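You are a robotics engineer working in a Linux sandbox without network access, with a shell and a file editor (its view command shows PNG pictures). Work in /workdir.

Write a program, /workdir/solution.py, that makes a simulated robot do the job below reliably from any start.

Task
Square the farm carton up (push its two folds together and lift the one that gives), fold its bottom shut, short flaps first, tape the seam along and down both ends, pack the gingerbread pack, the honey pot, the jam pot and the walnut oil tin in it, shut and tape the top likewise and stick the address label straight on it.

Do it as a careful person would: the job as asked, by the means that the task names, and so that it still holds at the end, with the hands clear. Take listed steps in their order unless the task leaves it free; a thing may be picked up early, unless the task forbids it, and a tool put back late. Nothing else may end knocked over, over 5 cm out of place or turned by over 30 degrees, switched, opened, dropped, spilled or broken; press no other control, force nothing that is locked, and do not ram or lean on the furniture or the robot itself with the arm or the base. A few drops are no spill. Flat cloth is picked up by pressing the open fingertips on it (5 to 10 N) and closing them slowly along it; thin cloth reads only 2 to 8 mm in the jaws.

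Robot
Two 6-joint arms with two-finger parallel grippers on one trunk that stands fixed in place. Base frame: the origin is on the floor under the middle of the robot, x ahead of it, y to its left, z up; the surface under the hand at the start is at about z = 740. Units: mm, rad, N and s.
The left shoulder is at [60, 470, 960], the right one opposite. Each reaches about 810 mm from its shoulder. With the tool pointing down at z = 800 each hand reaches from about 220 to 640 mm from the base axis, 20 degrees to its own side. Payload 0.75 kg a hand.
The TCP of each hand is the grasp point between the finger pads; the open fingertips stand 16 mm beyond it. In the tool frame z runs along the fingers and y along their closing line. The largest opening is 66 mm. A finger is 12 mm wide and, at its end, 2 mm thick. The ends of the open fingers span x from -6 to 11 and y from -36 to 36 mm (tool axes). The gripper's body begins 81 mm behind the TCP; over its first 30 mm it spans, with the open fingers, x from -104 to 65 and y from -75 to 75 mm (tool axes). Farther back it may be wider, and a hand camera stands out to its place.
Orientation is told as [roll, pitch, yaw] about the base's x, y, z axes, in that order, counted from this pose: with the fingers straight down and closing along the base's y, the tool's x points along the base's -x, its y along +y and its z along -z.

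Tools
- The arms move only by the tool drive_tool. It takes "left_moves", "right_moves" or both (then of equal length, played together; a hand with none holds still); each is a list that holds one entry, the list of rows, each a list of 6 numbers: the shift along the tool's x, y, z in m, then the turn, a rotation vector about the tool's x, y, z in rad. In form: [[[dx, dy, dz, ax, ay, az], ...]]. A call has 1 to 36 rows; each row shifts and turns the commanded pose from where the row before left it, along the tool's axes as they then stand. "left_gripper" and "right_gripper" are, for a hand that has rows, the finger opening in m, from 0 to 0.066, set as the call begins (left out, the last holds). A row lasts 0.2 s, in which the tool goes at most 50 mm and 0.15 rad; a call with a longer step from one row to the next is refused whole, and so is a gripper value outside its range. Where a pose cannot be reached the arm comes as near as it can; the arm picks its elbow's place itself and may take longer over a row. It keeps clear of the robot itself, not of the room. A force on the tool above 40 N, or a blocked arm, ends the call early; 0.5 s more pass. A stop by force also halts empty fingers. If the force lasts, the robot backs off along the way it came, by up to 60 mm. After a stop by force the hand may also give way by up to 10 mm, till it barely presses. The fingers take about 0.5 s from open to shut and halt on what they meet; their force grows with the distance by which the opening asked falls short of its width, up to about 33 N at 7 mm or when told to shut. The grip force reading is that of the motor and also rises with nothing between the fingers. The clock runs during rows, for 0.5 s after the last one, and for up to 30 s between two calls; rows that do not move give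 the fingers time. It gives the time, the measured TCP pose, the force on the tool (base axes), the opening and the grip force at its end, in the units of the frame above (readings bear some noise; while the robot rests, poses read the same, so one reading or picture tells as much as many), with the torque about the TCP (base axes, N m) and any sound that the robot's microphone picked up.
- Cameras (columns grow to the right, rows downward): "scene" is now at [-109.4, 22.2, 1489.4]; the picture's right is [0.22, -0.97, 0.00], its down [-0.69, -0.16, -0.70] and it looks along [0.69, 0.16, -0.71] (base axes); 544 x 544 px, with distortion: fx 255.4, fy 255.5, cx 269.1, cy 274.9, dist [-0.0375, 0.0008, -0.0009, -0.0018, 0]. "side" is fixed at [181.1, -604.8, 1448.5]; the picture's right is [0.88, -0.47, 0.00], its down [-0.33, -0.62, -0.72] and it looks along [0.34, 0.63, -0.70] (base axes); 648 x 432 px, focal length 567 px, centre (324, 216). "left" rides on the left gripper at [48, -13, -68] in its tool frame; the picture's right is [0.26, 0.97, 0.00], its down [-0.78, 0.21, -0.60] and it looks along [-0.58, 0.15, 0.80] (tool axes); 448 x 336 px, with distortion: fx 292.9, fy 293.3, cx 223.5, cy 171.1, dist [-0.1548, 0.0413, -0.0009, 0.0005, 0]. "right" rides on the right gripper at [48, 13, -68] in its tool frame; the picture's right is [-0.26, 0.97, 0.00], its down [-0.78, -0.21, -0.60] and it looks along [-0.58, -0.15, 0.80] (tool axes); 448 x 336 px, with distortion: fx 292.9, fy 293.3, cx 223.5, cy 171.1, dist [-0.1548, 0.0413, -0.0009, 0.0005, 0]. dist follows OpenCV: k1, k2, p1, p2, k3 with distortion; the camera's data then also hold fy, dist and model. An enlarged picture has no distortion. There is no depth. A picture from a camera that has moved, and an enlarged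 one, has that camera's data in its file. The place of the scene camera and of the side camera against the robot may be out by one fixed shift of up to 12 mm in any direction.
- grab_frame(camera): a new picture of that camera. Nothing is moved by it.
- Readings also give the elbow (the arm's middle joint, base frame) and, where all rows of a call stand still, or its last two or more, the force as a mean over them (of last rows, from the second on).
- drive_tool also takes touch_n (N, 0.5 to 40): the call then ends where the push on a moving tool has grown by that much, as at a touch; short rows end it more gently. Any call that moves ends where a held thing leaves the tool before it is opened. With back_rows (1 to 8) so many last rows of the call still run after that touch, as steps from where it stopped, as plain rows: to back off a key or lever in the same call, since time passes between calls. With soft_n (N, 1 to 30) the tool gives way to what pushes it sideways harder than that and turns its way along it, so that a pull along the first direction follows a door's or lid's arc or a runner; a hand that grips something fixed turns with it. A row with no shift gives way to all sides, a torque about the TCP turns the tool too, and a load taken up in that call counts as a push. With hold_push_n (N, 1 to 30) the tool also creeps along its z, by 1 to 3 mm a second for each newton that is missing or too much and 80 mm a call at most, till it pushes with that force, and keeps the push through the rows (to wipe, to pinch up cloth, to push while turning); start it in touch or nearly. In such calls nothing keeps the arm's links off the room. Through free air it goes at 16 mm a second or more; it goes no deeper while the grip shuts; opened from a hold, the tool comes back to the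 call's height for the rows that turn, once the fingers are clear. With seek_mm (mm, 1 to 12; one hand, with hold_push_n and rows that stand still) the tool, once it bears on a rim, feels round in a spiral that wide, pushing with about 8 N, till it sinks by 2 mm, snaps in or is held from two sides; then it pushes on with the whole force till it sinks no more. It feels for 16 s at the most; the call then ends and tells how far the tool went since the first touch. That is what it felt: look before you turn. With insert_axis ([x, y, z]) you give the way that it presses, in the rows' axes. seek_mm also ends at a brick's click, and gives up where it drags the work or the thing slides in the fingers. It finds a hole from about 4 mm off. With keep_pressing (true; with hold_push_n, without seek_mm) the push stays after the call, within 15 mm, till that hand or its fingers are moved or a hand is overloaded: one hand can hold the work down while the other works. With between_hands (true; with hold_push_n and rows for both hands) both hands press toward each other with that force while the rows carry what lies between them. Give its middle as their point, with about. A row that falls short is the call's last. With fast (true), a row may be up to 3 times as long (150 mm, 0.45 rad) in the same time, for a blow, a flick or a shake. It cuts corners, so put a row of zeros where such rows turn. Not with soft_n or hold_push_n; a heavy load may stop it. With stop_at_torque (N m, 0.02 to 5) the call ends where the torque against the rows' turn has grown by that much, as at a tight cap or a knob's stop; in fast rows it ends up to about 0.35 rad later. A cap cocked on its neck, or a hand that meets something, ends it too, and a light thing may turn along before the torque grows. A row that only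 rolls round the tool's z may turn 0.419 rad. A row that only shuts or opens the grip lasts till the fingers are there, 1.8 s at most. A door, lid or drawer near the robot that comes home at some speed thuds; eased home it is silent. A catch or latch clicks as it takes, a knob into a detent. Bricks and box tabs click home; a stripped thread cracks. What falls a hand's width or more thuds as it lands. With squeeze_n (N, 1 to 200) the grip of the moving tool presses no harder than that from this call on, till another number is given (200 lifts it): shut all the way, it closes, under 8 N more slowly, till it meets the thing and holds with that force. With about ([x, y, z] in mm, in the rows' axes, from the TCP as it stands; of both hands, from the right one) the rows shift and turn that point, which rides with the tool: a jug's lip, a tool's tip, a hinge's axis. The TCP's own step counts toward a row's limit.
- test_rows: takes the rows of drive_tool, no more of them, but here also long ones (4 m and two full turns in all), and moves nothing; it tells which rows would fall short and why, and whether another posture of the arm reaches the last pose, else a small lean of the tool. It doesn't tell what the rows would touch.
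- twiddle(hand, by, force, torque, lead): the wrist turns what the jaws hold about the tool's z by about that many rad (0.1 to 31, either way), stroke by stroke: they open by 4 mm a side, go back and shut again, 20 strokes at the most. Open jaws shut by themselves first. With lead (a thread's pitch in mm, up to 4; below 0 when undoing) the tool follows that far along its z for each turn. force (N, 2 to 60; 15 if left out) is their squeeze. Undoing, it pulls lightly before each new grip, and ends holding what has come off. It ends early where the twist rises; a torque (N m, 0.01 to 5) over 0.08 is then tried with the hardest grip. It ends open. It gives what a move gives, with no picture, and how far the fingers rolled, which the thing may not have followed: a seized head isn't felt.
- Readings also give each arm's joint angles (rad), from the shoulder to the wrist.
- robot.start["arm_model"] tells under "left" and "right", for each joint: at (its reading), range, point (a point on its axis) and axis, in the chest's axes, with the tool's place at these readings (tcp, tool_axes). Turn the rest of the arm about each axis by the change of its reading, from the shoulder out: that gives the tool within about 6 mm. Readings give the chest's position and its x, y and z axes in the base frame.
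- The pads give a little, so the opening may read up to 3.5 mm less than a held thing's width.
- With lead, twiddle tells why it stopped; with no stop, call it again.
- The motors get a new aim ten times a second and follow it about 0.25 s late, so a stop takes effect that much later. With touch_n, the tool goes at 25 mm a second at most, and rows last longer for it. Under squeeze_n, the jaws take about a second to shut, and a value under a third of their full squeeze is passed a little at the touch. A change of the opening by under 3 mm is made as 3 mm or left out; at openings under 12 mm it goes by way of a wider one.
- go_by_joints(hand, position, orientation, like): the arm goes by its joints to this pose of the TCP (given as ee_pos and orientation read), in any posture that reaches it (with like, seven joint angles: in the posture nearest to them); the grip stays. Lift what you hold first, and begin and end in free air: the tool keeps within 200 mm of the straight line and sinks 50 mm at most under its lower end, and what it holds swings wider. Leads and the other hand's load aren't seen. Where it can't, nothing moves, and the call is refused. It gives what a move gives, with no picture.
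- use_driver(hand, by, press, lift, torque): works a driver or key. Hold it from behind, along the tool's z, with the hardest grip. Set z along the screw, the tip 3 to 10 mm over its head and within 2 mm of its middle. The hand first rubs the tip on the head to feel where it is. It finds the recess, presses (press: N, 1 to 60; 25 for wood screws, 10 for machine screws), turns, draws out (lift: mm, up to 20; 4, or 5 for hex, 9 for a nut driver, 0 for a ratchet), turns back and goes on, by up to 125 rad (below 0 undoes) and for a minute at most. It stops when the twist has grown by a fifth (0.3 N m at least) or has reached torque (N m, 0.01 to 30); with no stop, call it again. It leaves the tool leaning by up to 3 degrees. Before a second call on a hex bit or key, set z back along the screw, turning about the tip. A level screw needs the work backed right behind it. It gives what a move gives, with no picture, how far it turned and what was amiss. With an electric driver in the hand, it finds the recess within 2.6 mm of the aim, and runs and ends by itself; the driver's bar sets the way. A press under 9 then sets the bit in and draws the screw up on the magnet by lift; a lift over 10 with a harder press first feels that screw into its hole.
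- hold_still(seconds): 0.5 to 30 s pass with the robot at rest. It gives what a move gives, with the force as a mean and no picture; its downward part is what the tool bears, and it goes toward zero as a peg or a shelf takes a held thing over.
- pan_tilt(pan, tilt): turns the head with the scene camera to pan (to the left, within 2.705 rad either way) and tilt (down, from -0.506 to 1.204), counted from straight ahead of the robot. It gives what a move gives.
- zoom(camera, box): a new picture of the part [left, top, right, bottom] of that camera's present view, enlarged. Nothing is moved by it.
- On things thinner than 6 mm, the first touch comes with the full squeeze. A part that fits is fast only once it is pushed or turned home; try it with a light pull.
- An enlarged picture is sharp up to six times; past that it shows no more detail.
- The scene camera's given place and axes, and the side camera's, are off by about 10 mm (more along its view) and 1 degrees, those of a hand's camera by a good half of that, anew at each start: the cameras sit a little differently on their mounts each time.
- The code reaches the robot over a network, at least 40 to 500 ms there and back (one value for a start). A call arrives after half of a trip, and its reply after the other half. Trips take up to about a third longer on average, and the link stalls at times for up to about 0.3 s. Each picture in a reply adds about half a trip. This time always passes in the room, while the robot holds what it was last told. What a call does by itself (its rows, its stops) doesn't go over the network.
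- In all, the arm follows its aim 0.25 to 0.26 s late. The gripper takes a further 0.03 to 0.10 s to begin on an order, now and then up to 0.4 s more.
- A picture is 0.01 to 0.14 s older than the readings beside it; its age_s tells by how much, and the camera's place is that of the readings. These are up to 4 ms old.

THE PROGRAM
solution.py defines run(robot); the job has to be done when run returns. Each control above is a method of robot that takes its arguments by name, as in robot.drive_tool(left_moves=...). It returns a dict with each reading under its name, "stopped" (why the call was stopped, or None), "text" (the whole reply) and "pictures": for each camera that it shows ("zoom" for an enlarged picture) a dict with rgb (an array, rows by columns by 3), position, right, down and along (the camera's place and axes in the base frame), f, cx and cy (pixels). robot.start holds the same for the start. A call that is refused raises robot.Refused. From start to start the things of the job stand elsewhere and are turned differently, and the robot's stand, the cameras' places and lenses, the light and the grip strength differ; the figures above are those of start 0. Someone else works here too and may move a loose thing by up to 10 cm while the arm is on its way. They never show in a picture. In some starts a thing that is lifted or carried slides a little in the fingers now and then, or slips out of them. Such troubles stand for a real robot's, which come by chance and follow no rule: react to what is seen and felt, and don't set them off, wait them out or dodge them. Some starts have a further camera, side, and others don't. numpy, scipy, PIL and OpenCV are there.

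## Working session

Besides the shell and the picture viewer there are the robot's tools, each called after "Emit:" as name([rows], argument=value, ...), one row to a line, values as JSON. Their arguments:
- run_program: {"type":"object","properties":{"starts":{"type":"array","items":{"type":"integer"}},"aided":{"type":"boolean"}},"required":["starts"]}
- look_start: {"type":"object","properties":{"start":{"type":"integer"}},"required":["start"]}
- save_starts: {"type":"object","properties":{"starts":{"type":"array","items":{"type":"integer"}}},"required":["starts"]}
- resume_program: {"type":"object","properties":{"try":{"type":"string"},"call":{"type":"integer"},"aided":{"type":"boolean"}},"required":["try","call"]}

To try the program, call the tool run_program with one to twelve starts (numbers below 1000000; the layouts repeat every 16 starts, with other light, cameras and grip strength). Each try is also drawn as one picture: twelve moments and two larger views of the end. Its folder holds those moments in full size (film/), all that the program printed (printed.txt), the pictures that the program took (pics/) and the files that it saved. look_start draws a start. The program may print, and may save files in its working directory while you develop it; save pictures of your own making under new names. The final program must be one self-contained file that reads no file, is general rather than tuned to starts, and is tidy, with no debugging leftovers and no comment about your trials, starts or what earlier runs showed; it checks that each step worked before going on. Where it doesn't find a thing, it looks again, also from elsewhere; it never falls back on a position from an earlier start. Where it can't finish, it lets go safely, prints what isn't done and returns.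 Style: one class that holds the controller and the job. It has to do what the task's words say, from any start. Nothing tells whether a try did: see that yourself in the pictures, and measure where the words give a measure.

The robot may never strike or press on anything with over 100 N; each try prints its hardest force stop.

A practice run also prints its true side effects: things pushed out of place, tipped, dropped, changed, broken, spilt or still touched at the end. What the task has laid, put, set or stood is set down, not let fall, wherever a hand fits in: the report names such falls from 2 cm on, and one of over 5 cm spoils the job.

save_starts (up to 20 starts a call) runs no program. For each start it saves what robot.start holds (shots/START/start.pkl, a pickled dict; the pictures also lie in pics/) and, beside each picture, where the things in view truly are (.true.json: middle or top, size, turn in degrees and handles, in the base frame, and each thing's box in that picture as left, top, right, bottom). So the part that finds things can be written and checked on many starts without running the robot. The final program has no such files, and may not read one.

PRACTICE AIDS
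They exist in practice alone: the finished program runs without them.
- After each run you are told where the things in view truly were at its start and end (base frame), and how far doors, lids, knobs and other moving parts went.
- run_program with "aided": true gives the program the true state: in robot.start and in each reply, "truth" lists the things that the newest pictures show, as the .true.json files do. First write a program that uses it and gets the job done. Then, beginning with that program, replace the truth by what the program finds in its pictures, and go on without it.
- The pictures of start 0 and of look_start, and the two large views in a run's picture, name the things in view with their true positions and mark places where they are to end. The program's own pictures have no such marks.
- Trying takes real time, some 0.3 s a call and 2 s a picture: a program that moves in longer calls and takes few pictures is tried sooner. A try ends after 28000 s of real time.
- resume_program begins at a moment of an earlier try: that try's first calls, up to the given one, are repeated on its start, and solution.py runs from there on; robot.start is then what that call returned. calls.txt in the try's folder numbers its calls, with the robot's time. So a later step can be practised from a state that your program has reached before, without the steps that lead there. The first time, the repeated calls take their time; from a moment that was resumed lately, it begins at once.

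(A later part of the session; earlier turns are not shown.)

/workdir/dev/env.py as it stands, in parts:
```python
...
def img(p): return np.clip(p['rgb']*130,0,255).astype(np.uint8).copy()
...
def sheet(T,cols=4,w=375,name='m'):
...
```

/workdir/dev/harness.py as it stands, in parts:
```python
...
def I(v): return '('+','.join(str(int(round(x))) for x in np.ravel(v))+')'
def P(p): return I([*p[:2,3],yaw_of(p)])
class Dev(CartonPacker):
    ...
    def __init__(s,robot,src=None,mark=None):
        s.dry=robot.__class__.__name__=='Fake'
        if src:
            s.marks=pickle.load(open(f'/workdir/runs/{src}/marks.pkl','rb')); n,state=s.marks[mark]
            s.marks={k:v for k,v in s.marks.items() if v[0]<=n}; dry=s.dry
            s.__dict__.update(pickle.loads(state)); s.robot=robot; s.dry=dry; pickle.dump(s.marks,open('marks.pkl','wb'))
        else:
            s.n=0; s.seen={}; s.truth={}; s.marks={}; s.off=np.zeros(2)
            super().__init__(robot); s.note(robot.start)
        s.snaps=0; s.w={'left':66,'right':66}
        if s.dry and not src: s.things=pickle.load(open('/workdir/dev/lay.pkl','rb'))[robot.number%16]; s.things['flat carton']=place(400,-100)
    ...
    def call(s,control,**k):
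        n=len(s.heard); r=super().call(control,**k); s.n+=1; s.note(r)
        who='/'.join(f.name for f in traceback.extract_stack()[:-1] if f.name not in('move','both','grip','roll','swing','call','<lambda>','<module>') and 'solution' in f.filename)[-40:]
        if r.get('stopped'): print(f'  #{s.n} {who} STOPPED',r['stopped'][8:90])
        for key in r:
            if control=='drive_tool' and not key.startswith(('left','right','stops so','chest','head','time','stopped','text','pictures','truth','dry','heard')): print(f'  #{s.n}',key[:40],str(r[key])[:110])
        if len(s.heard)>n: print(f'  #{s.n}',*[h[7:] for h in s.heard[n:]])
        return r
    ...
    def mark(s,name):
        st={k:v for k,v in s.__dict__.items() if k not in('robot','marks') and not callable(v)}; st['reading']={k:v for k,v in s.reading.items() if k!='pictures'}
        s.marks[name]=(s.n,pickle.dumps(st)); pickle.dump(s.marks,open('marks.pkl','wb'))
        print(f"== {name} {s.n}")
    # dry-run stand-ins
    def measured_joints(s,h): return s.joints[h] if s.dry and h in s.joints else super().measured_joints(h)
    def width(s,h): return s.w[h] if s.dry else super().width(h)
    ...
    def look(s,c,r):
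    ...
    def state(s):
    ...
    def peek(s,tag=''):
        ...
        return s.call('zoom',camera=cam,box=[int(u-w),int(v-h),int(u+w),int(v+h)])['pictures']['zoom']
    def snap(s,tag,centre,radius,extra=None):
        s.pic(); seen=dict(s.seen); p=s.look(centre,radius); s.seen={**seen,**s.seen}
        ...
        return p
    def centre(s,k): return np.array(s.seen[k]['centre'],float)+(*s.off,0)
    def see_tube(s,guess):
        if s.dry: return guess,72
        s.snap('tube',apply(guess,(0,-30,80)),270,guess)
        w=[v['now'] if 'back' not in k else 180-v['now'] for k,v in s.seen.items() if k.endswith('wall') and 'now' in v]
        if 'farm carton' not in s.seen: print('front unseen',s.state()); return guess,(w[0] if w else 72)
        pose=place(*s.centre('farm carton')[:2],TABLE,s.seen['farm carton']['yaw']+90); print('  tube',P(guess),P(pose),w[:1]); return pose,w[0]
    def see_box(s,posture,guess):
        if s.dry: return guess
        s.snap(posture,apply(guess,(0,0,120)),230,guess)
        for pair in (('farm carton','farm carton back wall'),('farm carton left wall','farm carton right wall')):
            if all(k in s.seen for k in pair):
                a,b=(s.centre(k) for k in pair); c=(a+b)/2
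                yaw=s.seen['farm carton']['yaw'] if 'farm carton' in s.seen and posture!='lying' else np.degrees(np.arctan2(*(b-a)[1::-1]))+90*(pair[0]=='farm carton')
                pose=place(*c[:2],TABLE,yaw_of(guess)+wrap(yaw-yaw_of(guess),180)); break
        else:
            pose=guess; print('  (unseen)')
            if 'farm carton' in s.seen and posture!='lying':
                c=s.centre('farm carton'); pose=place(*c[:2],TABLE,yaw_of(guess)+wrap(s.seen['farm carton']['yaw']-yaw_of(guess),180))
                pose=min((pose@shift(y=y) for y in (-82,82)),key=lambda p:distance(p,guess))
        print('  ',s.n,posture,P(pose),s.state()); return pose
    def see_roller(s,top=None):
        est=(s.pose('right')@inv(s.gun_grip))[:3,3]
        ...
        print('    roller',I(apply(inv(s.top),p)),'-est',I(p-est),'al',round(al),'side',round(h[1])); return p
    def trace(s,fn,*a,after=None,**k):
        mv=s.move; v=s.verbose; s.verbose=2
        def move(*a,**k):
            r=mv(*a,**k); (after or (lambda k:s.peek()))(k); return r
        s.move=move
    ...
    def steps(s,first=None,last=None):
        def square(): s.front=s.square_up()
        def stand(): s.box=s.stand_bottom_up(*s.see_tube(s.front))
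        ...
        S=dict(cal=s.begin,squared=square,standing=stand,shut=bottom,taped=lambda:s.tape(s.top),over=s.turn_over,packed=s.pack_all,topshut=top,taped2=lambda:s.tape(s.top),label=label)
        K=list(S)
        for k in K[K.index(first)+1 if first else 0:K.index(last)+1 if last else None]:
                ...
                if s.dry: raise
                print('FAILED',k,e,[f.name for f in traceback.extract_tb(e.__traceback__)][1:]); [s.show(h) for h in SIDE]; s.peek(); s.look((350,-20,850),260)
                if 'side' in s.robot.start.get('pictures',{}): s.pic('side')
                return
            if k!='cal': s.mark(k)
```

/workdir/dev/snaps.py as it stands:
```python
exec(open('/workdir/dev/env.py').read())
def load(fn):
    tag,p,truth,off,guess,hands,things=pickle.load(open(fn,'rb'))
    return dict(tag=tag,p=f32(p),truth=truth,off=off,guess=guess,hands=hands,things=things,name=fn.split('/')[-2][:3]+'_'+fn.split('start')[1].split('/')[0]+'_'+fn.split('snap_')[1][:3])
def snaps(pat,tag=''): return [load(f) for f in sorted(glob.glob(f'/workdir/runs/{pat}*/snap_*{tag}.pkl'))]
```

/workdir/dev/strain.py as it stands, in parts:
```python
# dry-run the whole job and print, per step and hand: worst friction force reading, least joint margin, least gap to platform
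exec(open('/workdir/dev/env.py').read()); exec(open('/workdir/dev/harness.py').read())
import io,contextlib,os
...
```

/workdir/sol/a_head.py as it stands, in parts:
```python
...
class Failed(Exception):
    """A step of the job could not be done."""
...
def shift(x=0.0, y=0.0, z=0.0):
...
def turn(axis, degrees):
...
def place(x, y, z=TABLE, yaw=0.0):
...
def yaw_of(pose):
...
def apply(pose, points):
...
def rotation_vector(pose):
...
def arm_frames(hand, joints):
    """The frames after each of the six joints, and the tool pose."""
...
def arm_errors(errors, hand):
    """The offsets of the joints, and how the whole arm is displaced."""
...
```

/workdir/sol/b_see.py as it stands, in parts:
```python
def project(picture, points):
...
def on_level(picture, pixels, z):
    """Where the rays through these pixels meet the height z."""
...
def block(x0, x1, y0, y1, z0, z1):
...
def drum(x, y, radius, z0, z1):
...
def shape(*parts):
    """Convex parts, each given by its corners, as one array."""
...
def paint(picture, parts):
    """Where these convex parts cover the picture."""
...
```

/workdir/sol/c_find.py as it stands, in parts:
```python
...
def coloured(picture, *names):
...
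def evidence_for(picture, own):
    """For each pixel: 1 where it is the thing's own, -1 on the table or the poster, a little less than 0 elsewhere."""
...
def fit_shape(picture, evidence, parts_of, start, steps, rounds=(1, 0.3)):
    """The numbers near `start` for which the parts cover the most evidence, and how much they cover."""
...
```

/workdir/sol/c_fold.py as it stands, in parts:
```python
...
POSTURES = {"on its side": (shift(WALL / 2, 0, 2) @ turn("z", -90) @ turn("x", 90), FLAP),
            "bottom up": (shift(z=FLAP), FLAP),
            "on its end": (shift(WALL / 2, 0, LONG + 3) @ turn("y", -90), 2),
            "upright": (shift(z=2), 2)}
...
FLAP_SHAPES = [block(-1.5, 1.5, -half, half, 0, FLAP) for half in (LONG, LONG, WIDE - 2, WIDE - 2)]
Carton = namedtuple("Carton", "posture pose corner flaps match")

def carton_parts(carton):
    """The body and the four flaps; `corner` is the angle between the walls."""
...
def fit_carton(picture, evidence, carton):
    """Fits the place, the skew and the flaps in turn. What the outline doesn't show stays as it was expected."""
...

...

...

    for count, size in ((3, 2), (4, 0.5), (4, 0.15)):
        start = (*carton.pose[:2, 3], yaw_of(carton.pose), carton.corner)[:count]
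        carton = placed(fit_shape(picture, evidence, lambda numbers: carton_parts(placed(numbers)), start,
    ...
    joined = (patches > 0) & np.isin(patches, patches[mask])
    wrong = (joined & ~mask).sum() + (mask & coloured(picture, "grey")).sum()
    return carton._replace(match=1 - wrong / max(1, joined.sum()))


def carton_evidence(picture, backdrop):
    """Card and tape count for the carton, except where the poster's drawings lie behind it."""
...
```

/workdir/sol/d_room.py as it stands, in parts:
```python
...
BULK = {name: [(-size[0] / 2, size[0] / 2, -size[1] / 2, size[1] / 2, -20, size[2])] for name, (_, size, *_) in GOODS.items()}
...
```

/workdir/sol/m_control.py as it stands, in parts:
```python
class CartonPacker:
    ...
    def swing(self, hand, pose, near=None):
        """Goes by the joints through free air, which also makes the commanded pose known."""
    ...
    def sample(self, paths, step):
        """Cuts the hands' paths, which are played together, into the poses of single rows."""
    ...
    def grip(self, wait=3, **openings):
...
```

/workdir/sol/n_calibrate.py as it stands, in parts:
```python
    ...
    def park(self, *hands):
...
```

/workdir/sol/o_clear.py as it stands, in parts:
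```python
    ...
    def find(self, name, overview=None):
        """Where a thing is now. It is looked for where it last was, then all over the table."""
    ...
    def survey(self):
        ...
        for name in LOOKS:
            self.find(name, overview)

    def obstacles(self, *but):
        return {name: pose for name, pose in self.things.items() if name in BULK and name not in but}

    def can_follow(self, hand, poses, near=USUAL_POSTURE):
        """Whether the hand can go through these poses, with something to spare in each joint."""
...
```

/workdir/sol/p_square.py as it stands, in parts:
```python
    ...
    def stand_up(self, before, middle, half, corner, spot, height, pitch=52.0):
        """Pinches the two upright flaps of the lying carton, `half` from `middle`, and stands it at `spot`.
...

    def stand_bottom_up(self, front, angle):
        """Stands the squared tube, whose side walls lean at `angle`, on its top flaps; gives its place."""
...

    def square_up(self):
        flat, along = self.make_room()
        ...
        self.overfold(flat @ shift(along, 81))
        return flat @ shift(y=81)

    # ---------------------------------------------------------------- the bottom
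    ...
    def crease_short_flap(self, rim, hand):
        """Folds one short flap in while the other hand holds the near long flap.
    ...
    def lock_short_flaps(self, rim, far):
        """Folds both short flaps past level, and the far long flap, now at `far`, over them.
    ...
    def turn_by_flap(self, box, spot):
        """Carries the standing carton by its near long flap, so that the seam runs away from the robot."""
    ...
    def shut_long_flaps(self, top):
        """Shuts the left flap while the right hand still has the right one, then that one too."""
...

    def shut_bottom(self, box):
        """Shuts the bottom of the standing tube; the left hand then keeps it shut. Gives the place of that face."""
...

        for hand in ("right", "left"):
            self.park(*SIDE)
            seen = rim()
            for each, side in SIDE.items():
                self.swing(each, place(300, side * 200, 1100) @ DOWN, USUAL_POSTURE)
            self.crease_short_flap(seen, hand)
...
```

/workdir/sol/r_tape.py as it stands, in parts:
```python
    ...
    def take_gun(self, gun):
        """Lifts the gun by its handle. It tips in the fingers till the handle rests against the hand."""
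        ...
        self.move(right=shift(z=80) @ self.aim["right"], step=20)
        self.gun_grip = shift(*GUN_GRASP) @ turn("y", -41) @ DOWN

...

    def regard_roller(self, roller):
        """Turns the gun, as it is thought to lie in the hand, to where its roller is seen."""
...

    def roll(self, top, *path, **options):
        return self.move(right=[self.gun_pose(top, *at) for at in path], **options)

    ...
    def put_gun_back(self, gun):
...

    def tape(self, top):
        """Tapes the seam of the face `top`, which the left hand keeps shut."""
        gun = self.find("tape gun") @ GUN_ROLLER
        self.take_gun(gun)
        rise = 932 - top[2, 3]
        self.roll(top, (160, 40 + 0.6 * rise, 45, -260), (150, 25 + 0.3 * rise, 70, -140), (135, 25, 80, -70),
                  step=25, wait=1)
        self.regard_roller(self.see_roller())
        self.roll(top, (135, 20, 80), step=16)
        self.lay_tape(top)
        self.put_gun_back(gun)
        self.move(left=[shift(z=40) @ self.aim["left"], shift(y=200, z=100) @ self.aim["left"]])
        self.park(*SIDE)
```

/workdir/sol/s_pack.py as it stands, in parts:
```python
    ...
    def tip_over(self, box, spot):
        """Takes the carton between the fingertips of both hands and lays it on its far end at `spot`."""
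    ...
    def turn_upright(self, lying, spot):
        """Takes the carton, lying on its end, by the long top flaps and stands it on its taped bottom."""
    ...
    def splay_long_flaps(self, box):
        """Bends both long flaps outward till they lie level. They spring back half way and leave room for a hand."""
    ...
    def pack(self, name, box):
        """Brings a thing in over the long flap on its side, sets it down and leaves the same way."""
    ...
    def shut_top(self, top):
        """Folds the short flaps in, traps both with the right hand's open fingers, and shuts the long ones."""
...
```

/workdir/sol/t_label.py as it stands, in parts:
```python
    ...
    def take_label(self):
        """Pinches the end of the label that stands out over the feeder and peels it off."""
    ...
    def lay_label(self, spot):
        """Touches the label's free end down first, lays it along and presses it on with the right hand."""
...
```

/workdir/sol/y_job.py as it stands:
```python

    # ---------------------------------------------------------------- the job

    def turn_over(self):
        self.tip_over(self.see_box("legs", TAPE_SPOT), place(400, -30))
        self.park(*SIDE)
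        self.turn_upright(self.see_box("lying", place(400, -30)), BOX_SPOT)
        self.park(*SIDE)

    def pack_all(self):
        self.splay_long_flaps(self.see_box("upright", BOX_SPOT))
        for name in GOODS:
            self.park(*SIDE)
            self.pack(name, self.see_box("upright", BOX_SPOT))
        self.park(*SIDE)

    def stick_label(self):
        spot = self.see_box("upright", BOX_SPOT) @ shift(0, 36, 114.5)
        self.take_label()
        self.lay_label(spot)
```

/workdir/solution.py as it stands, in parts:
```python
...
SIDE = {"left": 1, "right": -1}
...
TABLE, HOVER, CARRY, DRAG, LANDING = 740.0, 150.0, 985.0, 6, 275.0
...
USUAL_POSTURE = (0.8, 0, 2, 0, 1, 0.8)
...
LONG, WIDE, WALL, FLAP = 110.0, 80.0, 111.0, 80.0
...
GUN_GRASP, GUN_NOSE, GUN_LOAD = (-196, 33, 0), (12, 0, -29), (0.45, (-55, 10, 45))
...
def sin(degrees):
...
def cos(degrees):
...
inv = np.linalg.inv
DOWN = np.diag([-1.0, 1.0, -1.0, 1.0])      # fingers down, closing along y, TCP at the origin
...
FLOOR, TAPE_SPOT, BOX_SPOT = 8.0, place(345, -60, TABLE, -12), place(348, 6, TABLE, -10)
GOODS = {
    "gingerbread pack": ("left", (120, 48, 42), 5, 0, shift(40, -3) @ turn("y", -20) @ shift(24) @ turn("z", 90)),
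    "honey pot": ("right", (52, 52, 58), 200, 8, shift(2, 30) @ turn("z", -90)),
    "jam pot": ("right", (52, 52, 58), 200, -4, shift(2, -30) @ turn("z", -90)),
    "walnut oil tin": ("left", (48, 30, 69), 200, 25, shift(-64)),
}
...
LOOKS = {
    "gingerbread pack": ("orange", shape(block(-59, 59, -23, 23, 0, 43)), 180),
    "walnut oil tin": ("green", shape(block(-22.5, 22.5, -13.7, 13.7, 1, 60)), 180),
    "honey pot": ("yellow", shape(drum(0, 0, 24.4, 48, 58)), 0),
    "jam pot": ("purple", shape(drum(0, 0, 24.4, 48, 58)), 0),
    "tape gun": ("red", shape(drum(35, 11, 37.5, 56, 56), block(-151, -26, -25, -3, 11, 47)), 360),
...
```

View /workdir/tmp/m.png

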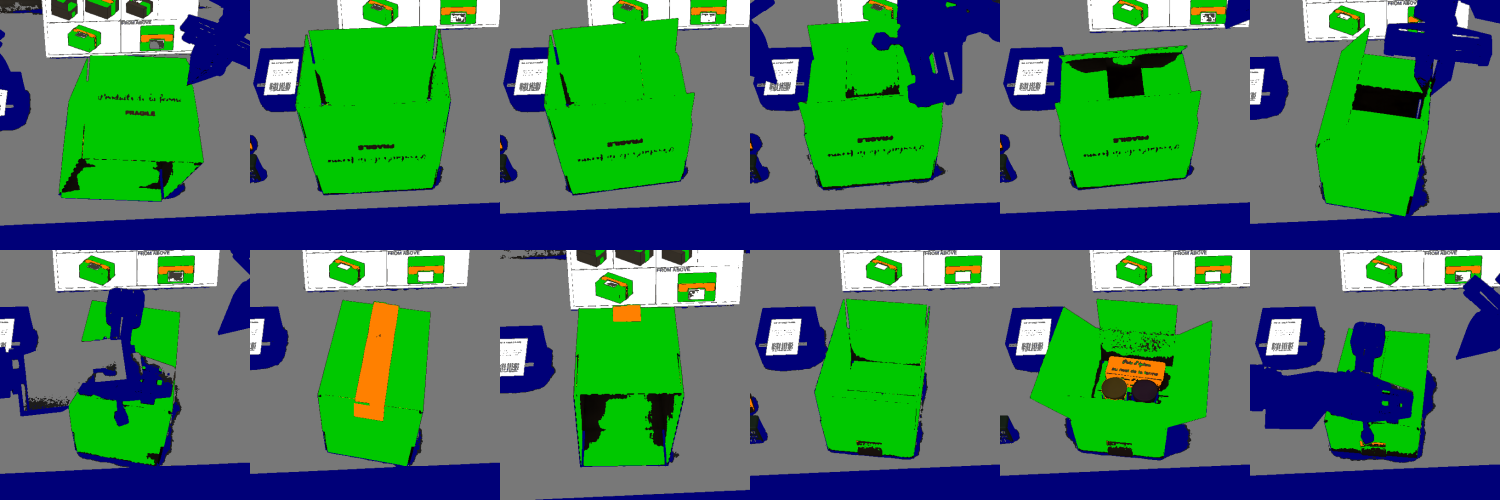

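```bash
cd /workdir && python3 - <<'E'
s=open('sol/c_fold.py').read()
a=s.index('def carton_evidence')
s=s[:a].rstrip()+'\n'
s=s.replace('(mask & coloured(picture, "grey")).sum()','(mask & (evidence < -0.8)).sum()')
open('sol/c_fold.py','w').write(s)
s=open('sol/d_room.py').read()
s+='''
# More than enough to cover a hand (tool frame) and a forearm (frame of its roll joint) in a picture.
HAND_COVER = shape(block(-25, 25, -45, 45, -75, 16), block(-28, 28, -82, 82, -108, -68),
                   block(-120, 70, -30, 30, -150, -60), block(-42, 42, -42, 42, -240, -100))
FOREARM_COVER = shape(block(-42, 42, -42, 42, -330, 30))
'''
open('sol/d_room.py','w').write(s)
E
cat > sol/n_watch.py <<'E'

    def hidden(self, picture):
        """Where the arms may hide things, and where the poster's drawings could be taken for them."""
        rows, columns = np.indices(picture["rgb"].shape[:2])
        pixels = project(self.backdrop, on_level(picture, np.dstack([columns, rows]), TABLE))
        drawn = sample(self.backdrop["drawn"], pixels) > 0
        for hand in SIDE:
            offsets, foot = arm_errors(self.errors, hand)
            frames, tool = arm_frames(hand, self.measured_joints(hand) + offsets)
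            arm = paint(picture, np.concatenate([apply(foot @ tool, HAND_COVER), apply(foot @ frames[3], FOREARM_COVER)]))
            drawn |= (arm > 0) & coloured(picture, "grey")
        return drawn

    def evidence(self, picture, *colours):
        own = cv2.medianBlur(np.uint8(coloured(picture, *colours)), 3) > 0
        return evidence_for(picture, own) * ~self.hidden(picture)
E
python3 - <<'E'
s=open('/workdir/sol/o_clear.py').read()
s=s.replace('''            self.find(name, overview)
''','''            self.find(name, overview)
        poster = apply(self.things["poster"], LOOKS["poster"][1])
        picture = self.look(poster.mean((0, 1)), 330)
        drawn = cv2.dilate(np.uint8(coloured(picture, "card", "tape", "red")), np.ones((5, 5))) & paint(picture, poster)
        self.backdrop = dict(picture, drawn=drawn.astype(np.float32), rgb=None, tint=None)
''')
open('/workdir/sol/o_clear.py','w').write(s)
E
ls runs/088_start12/pics | sed -n '50,75p' | tr '\n' ' '; cat runs/088_start12/pics/$(ls runs/088_start12/pics | grep zoom.json | sed -n 28p)
```

```text
053_zoom.png 055_zoom.json 055_zoom.png 060_zoom.json 060_zoom.png 061_zoom.json 061_zoom.png 062_zoom.json 062_zoom.png 063_zoom.json 063_zoom.png 064_zoom.json 064_zoom.png 065_zoom.json 065_zoom.png 066_zoom.json 066_zoom.png 067_zoom.json 067_zoom.png 068_zoom.json 068_zoom.png 069_scene.json 069_scene.png 070_zoom.json 070_zoom.png 071_zoom.json {"position": [-114.9, -4.6, 1478.6], "right": [-0.0493, -0.9988, 0.0], "down": [-0.7837, 0.0387, -0.6199], "along": [0.6191, -0.0306, -0.7847], "f": 1712.3, "cx": 743.3, "cy": 427.9, "age_s": 0.138}
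```

```bash
cd /workdir && cat > tmp/t8.py <<'E'
exec(open('/workdir/dev/snaps.py').read())
S=snaps('090','tube')+snaps('091','legs')[:6]+[s for s in snaps('092') if s['name'][-3:] in('244','255','269','329','370')]
B=S[8]; poster=apply(shift(z=12)@B['things']['poster'],LOOKS['poster'][1])
bd=dict(B['p'],drawn=(cv2.dilate(np.uint8(coloured(B['p'],'card','tape','red')),np.ones((5,5)))&paint(B['p'],poster)).astype(np.float32))
EXP=[('on its side',(0,0,0,0),72),('bottom up',(0,0,0,0),90),('bottom up',(0,0,60,0),90),('bottom up',(0,0,57,57),90),('bottom up',(39,0,85,85),90),('bottom up',(39,0,85,85),90),('bottom up',(90,90,90,90),90),('bottom up',(90,90,90,90),90),('on its end',(0,0,0,0),90),('upright',(0,0,0,0),90),('upright',(-50,-50,0,0),90),('upright',(90,90,90,90),90)]
T=[]
for s,(po,fl,co) in zip(S,EXP):
    p=s['p']; rows,columns=np.indices(p['rgb'].shape[:2])
    hid=sample(bd['drawn'],project(bd,on_level(p,np.dstack([columns,rows]),TABLE)))>0
    for h,(pose,w) in s['hands'].items(): hid|=(paint(p,apply(pose,np.concatenate([HAND_COVER,shape(block(-150,150,-300,300,-300,-150))])))>0)&coloured(p,'grey')
    ev=(evidence_for(p,cv2.medianBlur(np.uint8(coloured(p,'card','tape')),3)>0)*~hid).astype(np.float32)
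    t0=time.time(); c=fit_carton(p,ev,Carton(po,s['guess'],co,fl,0))
    print(s['name'],po,np.r_[c.pose[:2,3],yaw_of(c.pose),c.corner].round(1),I(c.flaps),round(c.match,3),f'{time.time()-t0:.1f}s')
    im=img(p); 
    for part in carton_parts(c): cv2.polylines(im,[cv2.convexHull(np.round(project(p,part)*16).astype(np.int32))],True,(0,255,255),1,cv2.LINE_AA,4)
    T.append(im)
sheet(T,4,375)
E
python3 tmp/t8.py
```

```text
090_12_131 on its side [403.4 -71.7  -5.4  72.3] (0,0,0,1) 1.0 0.3s
091_12_145 bottom up [335.9   0.8 -89.3  88.6] (2,0,1,0) 0.998 0.3s
091_12_158 bottom up [344.9   8.3 -84.3  87.1] (0,-2,60,1) 0.997 0.3s
091_12_169 bottom up [354.5   3.9 -87.1  87.1] (2,0,57,57) 1.0 0.3s
091_12_187 bottom up [351.6  -0.4 -86.   89.8] (41,-1,85,85) 0.996 0.3s
091_12_193 bottom up [346.5 -61.  -12.1  87.8] (39,1,85,85) 1.0 0.3s
091_12_209 bottom up [345.9 -61.6 -11.7  85.3] (90,90,90,90) 0.999 0.3s
092_12_244 bottom up [347.4 -63.2 -11.7  86.5] (90,90,90,90) 0.996 0.3s
092_12_255 on its end [411.4 -32.7  -2.5  93.8] (2,1,0,2) 0.989 0.3s
092_12_269 upright [360.3   2.4 -10.1  91.7] (1,4,2,0) 1.0 0.3s
092_12_329 upright [359.7   2.6 -10.7  90.6] (-52,-50,2,0) 0.995 0.3s
092_12_370 upright [368.9  -4.  -10.7  94.2] (90,90,90,90) 1.0 0.2s
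```

View /workdir/tmp/m.png

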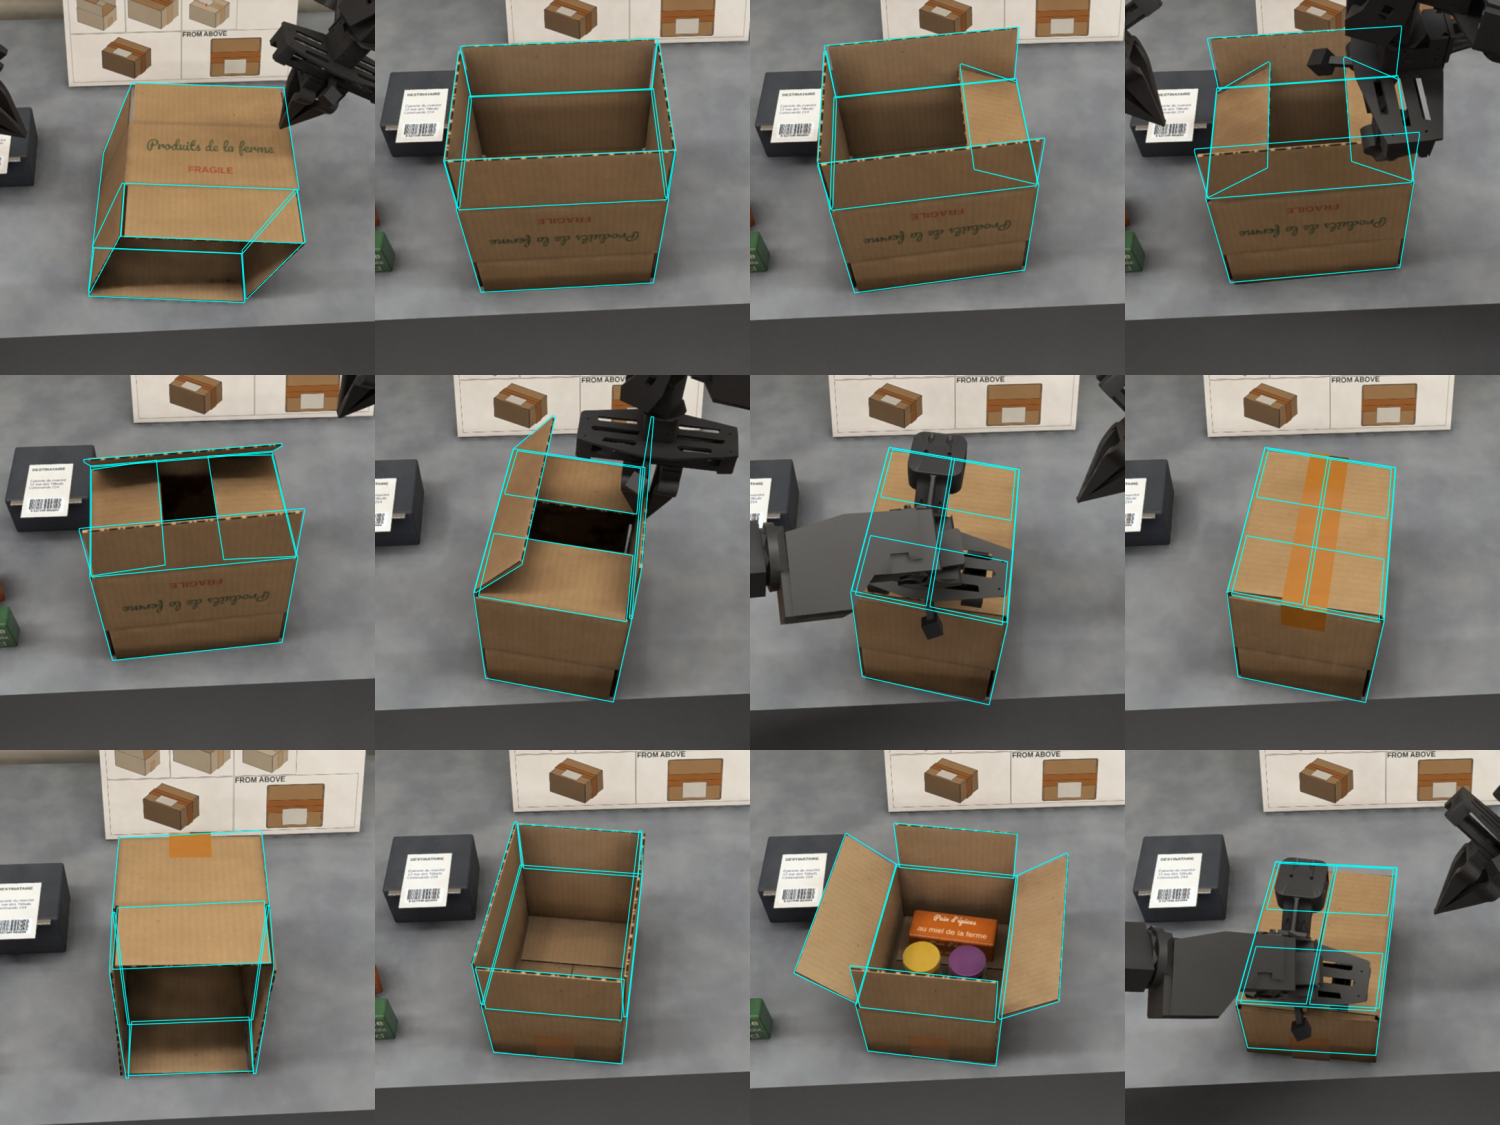

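```bash
cd /workdir && python3 - <<'E'
s=open('sol/c_fold.py').read()
s=s.replace("    for count, size in ((3, 2), (4, 0.5), (4, 0.15)):\n","    limp = POSTURES[carton.posture][1] == FLAP and min(carton.flaps[2:]) < 80\n    for count, size in ((3, 2), (3 + limp, 0.5), (3 + limp, 0.15)):\n")
s+='''

# The red and the orange parts of the tape gun, from its roller: the handle, the roll, and the tape round the roller.
GUN_PARTS = shape(block(-293, -150, 24, 46, -17, 17), drum(-106, 61, 56, -24, 24),
                  np.concatenate([drum(0, 0, 12.5, -24, 24), block(-70, -68, 80, 82, -24, 24)]))


def fit_gun(picture, evidence, tool, grip):
    """The tool's pose in the frame of the gun that it holds: the gun may have turned and slid from `grip`."""
    def moved(numbers):
        pivot, twist, along, across = numbers
        handle = shift(*grip[:3, 3])
        return handle @ shift(along, 0, across) @ turn("y", pivot) @ turn("z", twist) @ inv(handle) @ grip

    def parts_of(numbers):
        return apply(tool @ inv(moved(numbers)), GUN_PARTS)

    numbers, covered = fit_shape(picture, evidence, parts_of, np.zeros(4), np.array([4, 4, 8, 6]), (1, 0.5, 0.15))
    return moved(numbers), covered / max(1, paint(picture, parts_of(numbers)).sum())
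'''
open('sol/c_fold.py','w').write(s)
s=open('sol/c_find.py').read()
s=s.replace('''    "tape":''','''    "shaded card": [(40, 72, 0.3, 0.75, 0.12, 0.4)],
    "tape":''')
open('sol/c_find.py','w').write(s)
E
sed -i "s/coloured(p,'card','tape'),3)/coloured(p,'card','tape','shaded card'),3)/; s/block(-150,150,-300,300,-300,-150)/block(-50,50,-50,300,-260,-150)/" tmp/t8.py; python3 tmp/t8.py
cat > tmp/t9.py <<'E'
exec(open('/workdir/dev/snaps.py').read())
T=[]
for s in snaps('09','roller'):
    p=s['p']; tool=s['hands']['right'][0]
    ev=evidence_for(p,cv2.medianBlur(np.uint8(coloured(p,'red','tape')),3)>0)
    g,m=fit_gun(p,ev,tool,s['guess']); G=tool@inv(g); t=s['truth'].get('red tape gun')
    print(s['name'],'grip',I(g[:3,3]),I(np.degrees(rotation_vector(g@inv(s['guess'])))),'roller',I(G[:3,3]),round(m,2),'centre',I(apply(G,(-141,50,0))),t and I(np.array(t['centre'])+(*s['off'],0)),'handle',I(apply(G,(-234,33,0))),t and I(np.array(t['handles'][0])+(*s['off'],0)))
    im=img(p)
    for part in apply(G,GUN_PARTS): cv2.polylines(im,[cv2.convexHull(np.round(project(p,part)*16).astype(np.int32))],True,(0,255,255),1,cv2.LINE_AA,4)
    T.append(im[:,122:422])
sheet(T,4,375)
E
python3 tmp/t9.py
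```

```text
090_12_131 on its side [403.4 -71.7  -5.4  72.3] (0,0,0,1) 1.0 0.3s
091_12_145 bottom up [335.9   0.8 -89.3  88.6] (2,0,1,0) 0.998 0.3s
091_12_158 bottom up [344.9   8.3 -84.3  87.1] (0,-2,60,1) 0.997 0.3s
091_12_169 bottom up [355.2   2.9 -87.4  86.7] (3,4,57,57) 0.999 0.3s
091_12_187 bottom up [351.5  -0.3 -86.2  90. ] (41,-1,85,85) 0.996 0.2s
091_12_193 bottom up [346.3 -61.6 -12.3  90. ] (38,1,85,85) 0.999 0.2s
091_12_209 bottom up [345.9 -62.5 -10.8  90. ] (90,90,90,90) 0.995 0.2s
092_12_244 bottom up [348.  -63.5 -11.6  90. ] (89,90,90,90) 0.993 0.2s
092_12_255 on its end [410.8 -33.1  -2.2  90. ] (2,2,0,2) 0.989 0.2s
092_12_269 upright [360.6   2.8 -10.2  90. ] (2,1,2,0) 0.999 0.2s
092_12_329 upright [359.9   2.7 -10.4  90. ] (-53,-50,2,0) 0.995 0.2s
092_12_370 upright [357.5  -2.4  -9.8  90. ] (90,90,90,90) 0.999 0.2s
090_12_219 grip (-227,33,-6) (0,4,-6) roller (518,-63,926) 0.53 centre (527,-52,1074) (516,-50,1090) handle (485,-49,1159) (483,-48,1179)
091_12_219 grip (-221,33,-4) (0,3,-3) roller (474,-180,934) 0.57 centre (493,-175,1082) (488,-173,1093) handle (458,-162,1169) (458,-161,1182)
092_12_219 grip (-220,33,-4) (0,3,-4) roller (476,-179,933) 0.57 centre (494,-174,1081) (489,-172,1093) handle (458,-161,1168) (459,-160,1182)
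092_12_380 grip (-198,33,-4) (0,3,2) roller (469,-110,877) 0.61 centre (500,-107,1023) (504,-108,1015) handle (471,-97,1113) (473,-97,1104)
```

View /workdir/tmp/m.png

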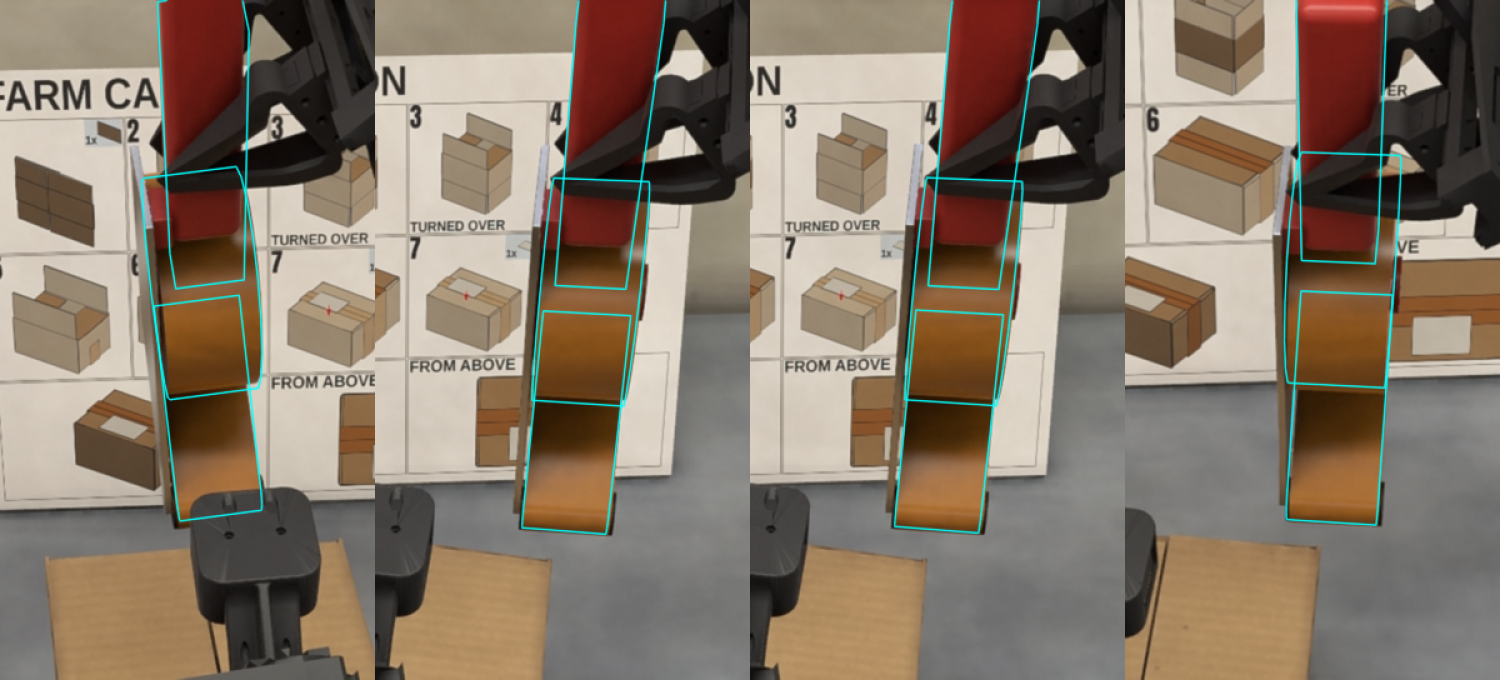

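```bash
cd /workdir
cat > sol/n_watch.py <<'E'

    def evidence(self, picture, *colours):
        """Evidence for these colours; none from the arms, the things on the table or the poster's drawings."""
        rows, columns = np.indices(picture["rgb"].shape[:2])
        pixels = project(self.backdrop, on_level(picture, np.dstack([columns, rows]), TABLE))
        hidden = sample(self.backdrop["drawn"], pixels) > 0
        for hand in SIDE:
            offsets, foot = arm_errors(self.errors, hand)
            frames, tool = arm_frames(hand, self.measured_joints(hand) + offsets)
            arm = paint(picture, np.concatenate([apply(foot @ tool, HAND_COVER), apply(foot @ frames[3], FOREARM_COVER)]))
            hidden |= (arm > 0) & coloured(picture, "grey")
        for name, pose in self.obstacles("poster", "platform", "label").items():
            thing = paint(picture, apply(pose, shape(*(block(*part) for part in BULK[name]))))
            hidden |= (cv2.dilate(thing, np.ones((7, 7))) > 0) & coloured(picture, *colours)
        own = cv2.medianBlur(np.uint8(coloured(picture, *colours)), 3) > 0
        return evidence_for(picture, own) * ~hidden

    def see_carton(self, **changes):
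        """The carton's place, fitted from how it was and the changes that are expected."""
        carton = self.carton._replace(**changes)
        for radius, reach in ((250, 0), (400, 80)):
            picture = self.look(carton_parts(carton).mean((0, 1)), radius)
            evidence = self.evidence(picture, "card", "shaded card", "tape")
            starts = [shift(x, y) @ carton.pose for x in {-reach, 0, reach} for y in {-reach, 0, reach}]
            carton = max((fit_carton(picture, evidence, carton._replace(pose=pose)) for pose in starts),
                         key=lambda fit: fit.match)
            if carton.match > 0.96:
                self.carton = carton
                return carton.pose
        raise Failed(f"the carton isn't seen {carton.posture}")

    def see_gun(self):
        """Finds how the gun lies in the hand."""
        picture = self.look(apply(self.pose("right") @ inv(self.gun_grip), (-140, 20, 0)), 200)
        self.gun_grip, match = fit_gun(picture, self.evidence(picture, "red", "tape"), self.pose("right"), self.gun_grip)
        if match < 0.3:
            raise Failed("the tape gun isn't seen in the hand")
E
python3 - <<'E'
s=open('sol/c_fold.py').read()
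s=s.replace("block(-293, -150, 24, 46, -17, 17)","block(-292, -160, 24, 46, -17, 17)")
open('sol/c_fold.py','w').write(s)

s=open('sol/r_tape.py').read()
a=s.index("    def regard_roller"); b=s.index("    def roll(")
s=s[:a]+s[b:]
s=s.replace("self.regard_roller(self.see_roller())","self.see_gun()")
s=s.replace('''        self.gun_grip = shift(*GUN_GRASP) @ turn("y", -41) @ DOWN''','''        self.gun_grip = shift(-11) @ shift(*GUN_GRASP) @ turn("y", -38) @ DOWN''')
s=s.replace('''        self.take_gun(gun)
''','''        self.take_gun(gun)
        lay = self.things.pop("tape gun")
''').replace('''        self.put_gun_back(gun)
''','''        self.put_gun_back(gun)
        self.things["tape gun"] = lay
''')
open('sol/r_tape.py','w').write(s)

s=open('sol/p_square.py').read()
s=s.replace('''        return flat @ shift(y=81)
''','''        self.park(*SIDE)
        self.carton = Carton("on its side", flat @ shift(y=81), 72, (0, 0, 0, 0), 0)
        self.see_carton()
''')
a=s.index("    def stand_bottom_up"); b=s.index("    def square_up")
s=s[:a]+'''    def stand_bottom_up(self):
        """Stands the squared tube on its top flaps."""
        front, angle = self.carton.pose, self.carton.corner
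        up, spot = 92 / sin(angle), place(326, 0)
        middle = front @ shift(-119, -up * cos(angle), 95)
        self.stand_up(middle @ shift(y=-(125 - up) * cos(angle)), middle, LONG, (255, up + 2), spot @ shift(up - WIDE),
                      2 * FLAP + WALL, 44)
        self.park(*SIDE)
        self.see_carton(posture="bottom up", pose=spot @ turn("z", -90), corner=88)

'''+s[b:]
a=s.index("    def shut_bottom")
s=s[:a]+'''    def shut_bottom(self):
        """Shuts the bottom of the standing tube; the left hand then keeps it shut."""
        def rim():
            return self.carton.pose @ turn("z", 90) @ shift(z=188)

        for hand, flaps in (("right", (0, 0, 60, 0)), ("left", (0, 0, 57, 57))):
            for each, side in SIDE.items():
                self.swing(each, place(300, side * 200, 1100) @ DOWN, USUAL_POSTURE)
            self.crease_short_flap(rim(), hand)
            self.park(*SIDE)
            self.see_carton(flaps=flaps)
        for each, side in SIDE.items():
            self.swing(each, place(300, side * 200, 1100) @ DOWN, USUAL_POSTURE)
        self.lock_short_flaps(rim(), 0)
        self.swing("left", place(300, 260, 1100) @ DOWN)
        self.turn_by_flap(self.see_carton(flaps=(39, 0, 85, 85), corner=89), TAPE_SPOT)
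        self.shut_long_flaps(self.see_carton(pose=TAPE_SPOT) @ shift(z=192))
        self.see_carton(flaps=SHUT)
'''
open('sol/p_square.py','w').write(s)

s=open('sol/r_tape.py').read()
s=s.replace('''    def tape(self, top):
        """Tapes the seam of the face `top`, which the left hand keeps shut."""
''','''    def tape(self):
        """Tapes the upper face, which the left hand keeps shut."""
        top = self.upper_face()
''')
s=s.replace('''        self.park(*SIDE)
''','''        self.park(*SIDE)
        self.see_carton()
''')
open('sol/r_tape.py','w').write(s)
open('sol/n_watch.py','a').write('''
    def upper_face(self):
        return self.carton.pose @ shift(z=192 if self.carton.posture == "bottom up" else 113)
''')
open('sol/y_job.py','w').write('''
    # ---------------------------------------------------------------- the job

    def turn_over(self):
        self.tip_over(self.carton.pose, place(400, -30))
        self.park(*SIDE)
        self.turn_upright(self.see_carton(posture="on its end", pose=place(400, -30), flaps=OPEN), BOX_SPOT)
        self.park(*SIDE)
        self.see_carton(posture="upright", pose=BOX_SPOT)

    def pack_all(self):
        self.splay_long_flaps(self.carton.pose)
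        for name in GOODS:
            self.park(*SIDE)
            self.pack(name, self.see_carton(flaps=SPLAYED))
        self.park(*SIDE)
        self.see_carton()

    def close_top(self):
        self.shut_top(self.upper_face())
        self.see_carton(flaps=SHUT)

    def stick_label(self):
        spot = self.upper_face() @ shift(0, 36, 1.5)
        self.take_label()
        self.lay_label(spot)
''')
s=open('sol/c_fold.py').read()
s=s.replace('Carton = namedtuple','OPEN, SPLAYED, SHUT = (0, 0, 0, 0), (-50, -50, 0, 0), (90, 90, 90, 90)\nCarton = namedtuple')
open('sol/c_fold.py','w').write(s)
s=open('sol/p_square.py').read()
s=s.replace('72, (0, 0, 0, 0), 0)','72, OPEN, 0)')
open('sol/p_square.py','w').write(s)

s=open('dev/harness.py').read()
a=s.index("    def snap("); b=s.index("    def trace")
s=s[:a]+'''    def centre(s,k): return np.array(s.seen[k]['centre'],float)+(*s.off,0)
    def evidence(s,p,*colours):
        e=super().evidence(p,*colours); s.last=(dict(p,rgb=p['rgb'].astype(np.float16),tint=None),e.astype(np.float16)); return e
    def snap(s,tag,extra):
        p,e=s.last; s.last=None; del p['tint']
        pickle.dump((tag,p,s.seen,s.off,extra,{h:(s.pose(h),s.width(h)) for h in SIDE},s.things,e),open(f'snap_{s.n:03d}_{tag}.pkl','wb'))
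    def see_carton(s,**k):
        want=s.carton._replace(**k)
        if s.dry: s.carton=want; return want.pose
        try: return super().see_carton(**k)
        finally:
            c=s.carton; s.snap('carton',(tuple(want),tuple(c))); t=s.seen.get('farm carton')
            e=t and I(min((apply(c.pose,(0,y,0))[:2]-s.centre('farm carton')[:2] for y in ((0,) if c.posture=='on its side' else (-82,82))),key=np.linalg.norm))
            if s.verbose or c.match<0.98: print('  ',s.n,c.posture[-6:],P(c.pose),round(c.corner),I(c.flaps),'%.3f'%c.match,e or '',s.state() if s.verbose>1 else '')
    def see_gun(s):
        if s.dry: return
        g=s.gun_grip
        try: super().see_gun()
        finally:
            s.snap('gun',(g,s.gun_grip)); G=s.pose('right')@inv(s.gun_grip); t=s.seen.get('red tape gun')
            print('    gun',I(s.gun_grip[:3,3]),I(np.degrees(rotation_vector(s.gun_grip@inv(g)))),t and I(apply(G,(-141,50,0))-s.centre('red tape gun')))
'''+s[b:]
a=s.index("        def square()"); b=s.index("        K=list(S)")
s=s[:a]+'''        S=dict(cal=s.begin,squared=s.square_up,standing=s.stand_bottom_up,shut=s.shut_bottom,taped=s.tape,over=s.turn_over,packed=s.pack_all,topshut=s.close_top,taped2=s.tape,label=s.stick_label)
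'''+s[b:]
s=s.replace("            if k!='cal': s.mark(k)\n","            if k!='cal': s.mark(k)\n        s.peek(); s.look((350,-20,850),230)\n")
s=s.replace("""        print(f"== {name} {s.n}")""","""        print(f"== {name} {s.n}",*(s.sounds if hasattr(s,'sounds') else ())); s.sounds=[]""")
s=s.replace("""        if len(s.heard)>n: print(f'  #{s.n}',*[h[7:] for h in s.heard[n:]])""","""        if len(s.heard)>n: s.sounds=getattr(s,'sounds',[])+[f'{s.n}:'+','.join(h[7:] for h in s.heard[n:]).replace('rip','r').replace(', ','')]""")
s=s.replace("print('FAILED',k,e,","print('FAILED',k,*getattr(s,'sounds',()),str(e)[:100],")
s=s.replace("s.marks[name]=(s.n,pickle.dumps(st))","st['carton']=st.get('carton') and tuple(st['carton']); st['sounds']=[]; s.marks[name]=(s.n,pickle.dumps(st))")
s=s.replace("s.robot=robot; s.dry=dry;","s.robot=robot; s.dry=dry; s.carton=s.carton and Carton(*s.carton);")
open('dev/harness.py','w').write(s)
s=open('dev/snaps.py').read()
s=s.replace("tag,p,truth,off,guess,hands,things=pickle.load(open(fn,'rb'))","tag,p,truth,off,guess,hands,things,*e=pickle.load(open(fn,'rb'))").replace("dict(tag=tag,","dict(ev=e and e[0].astype(np.float32),tag=tag,")
open('dev/snaps.py','w').write(s)
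E
dev/b 12 <<'E'
def run(robot):
    Dev(robot).steps()
E
```

```text
dry ok
```

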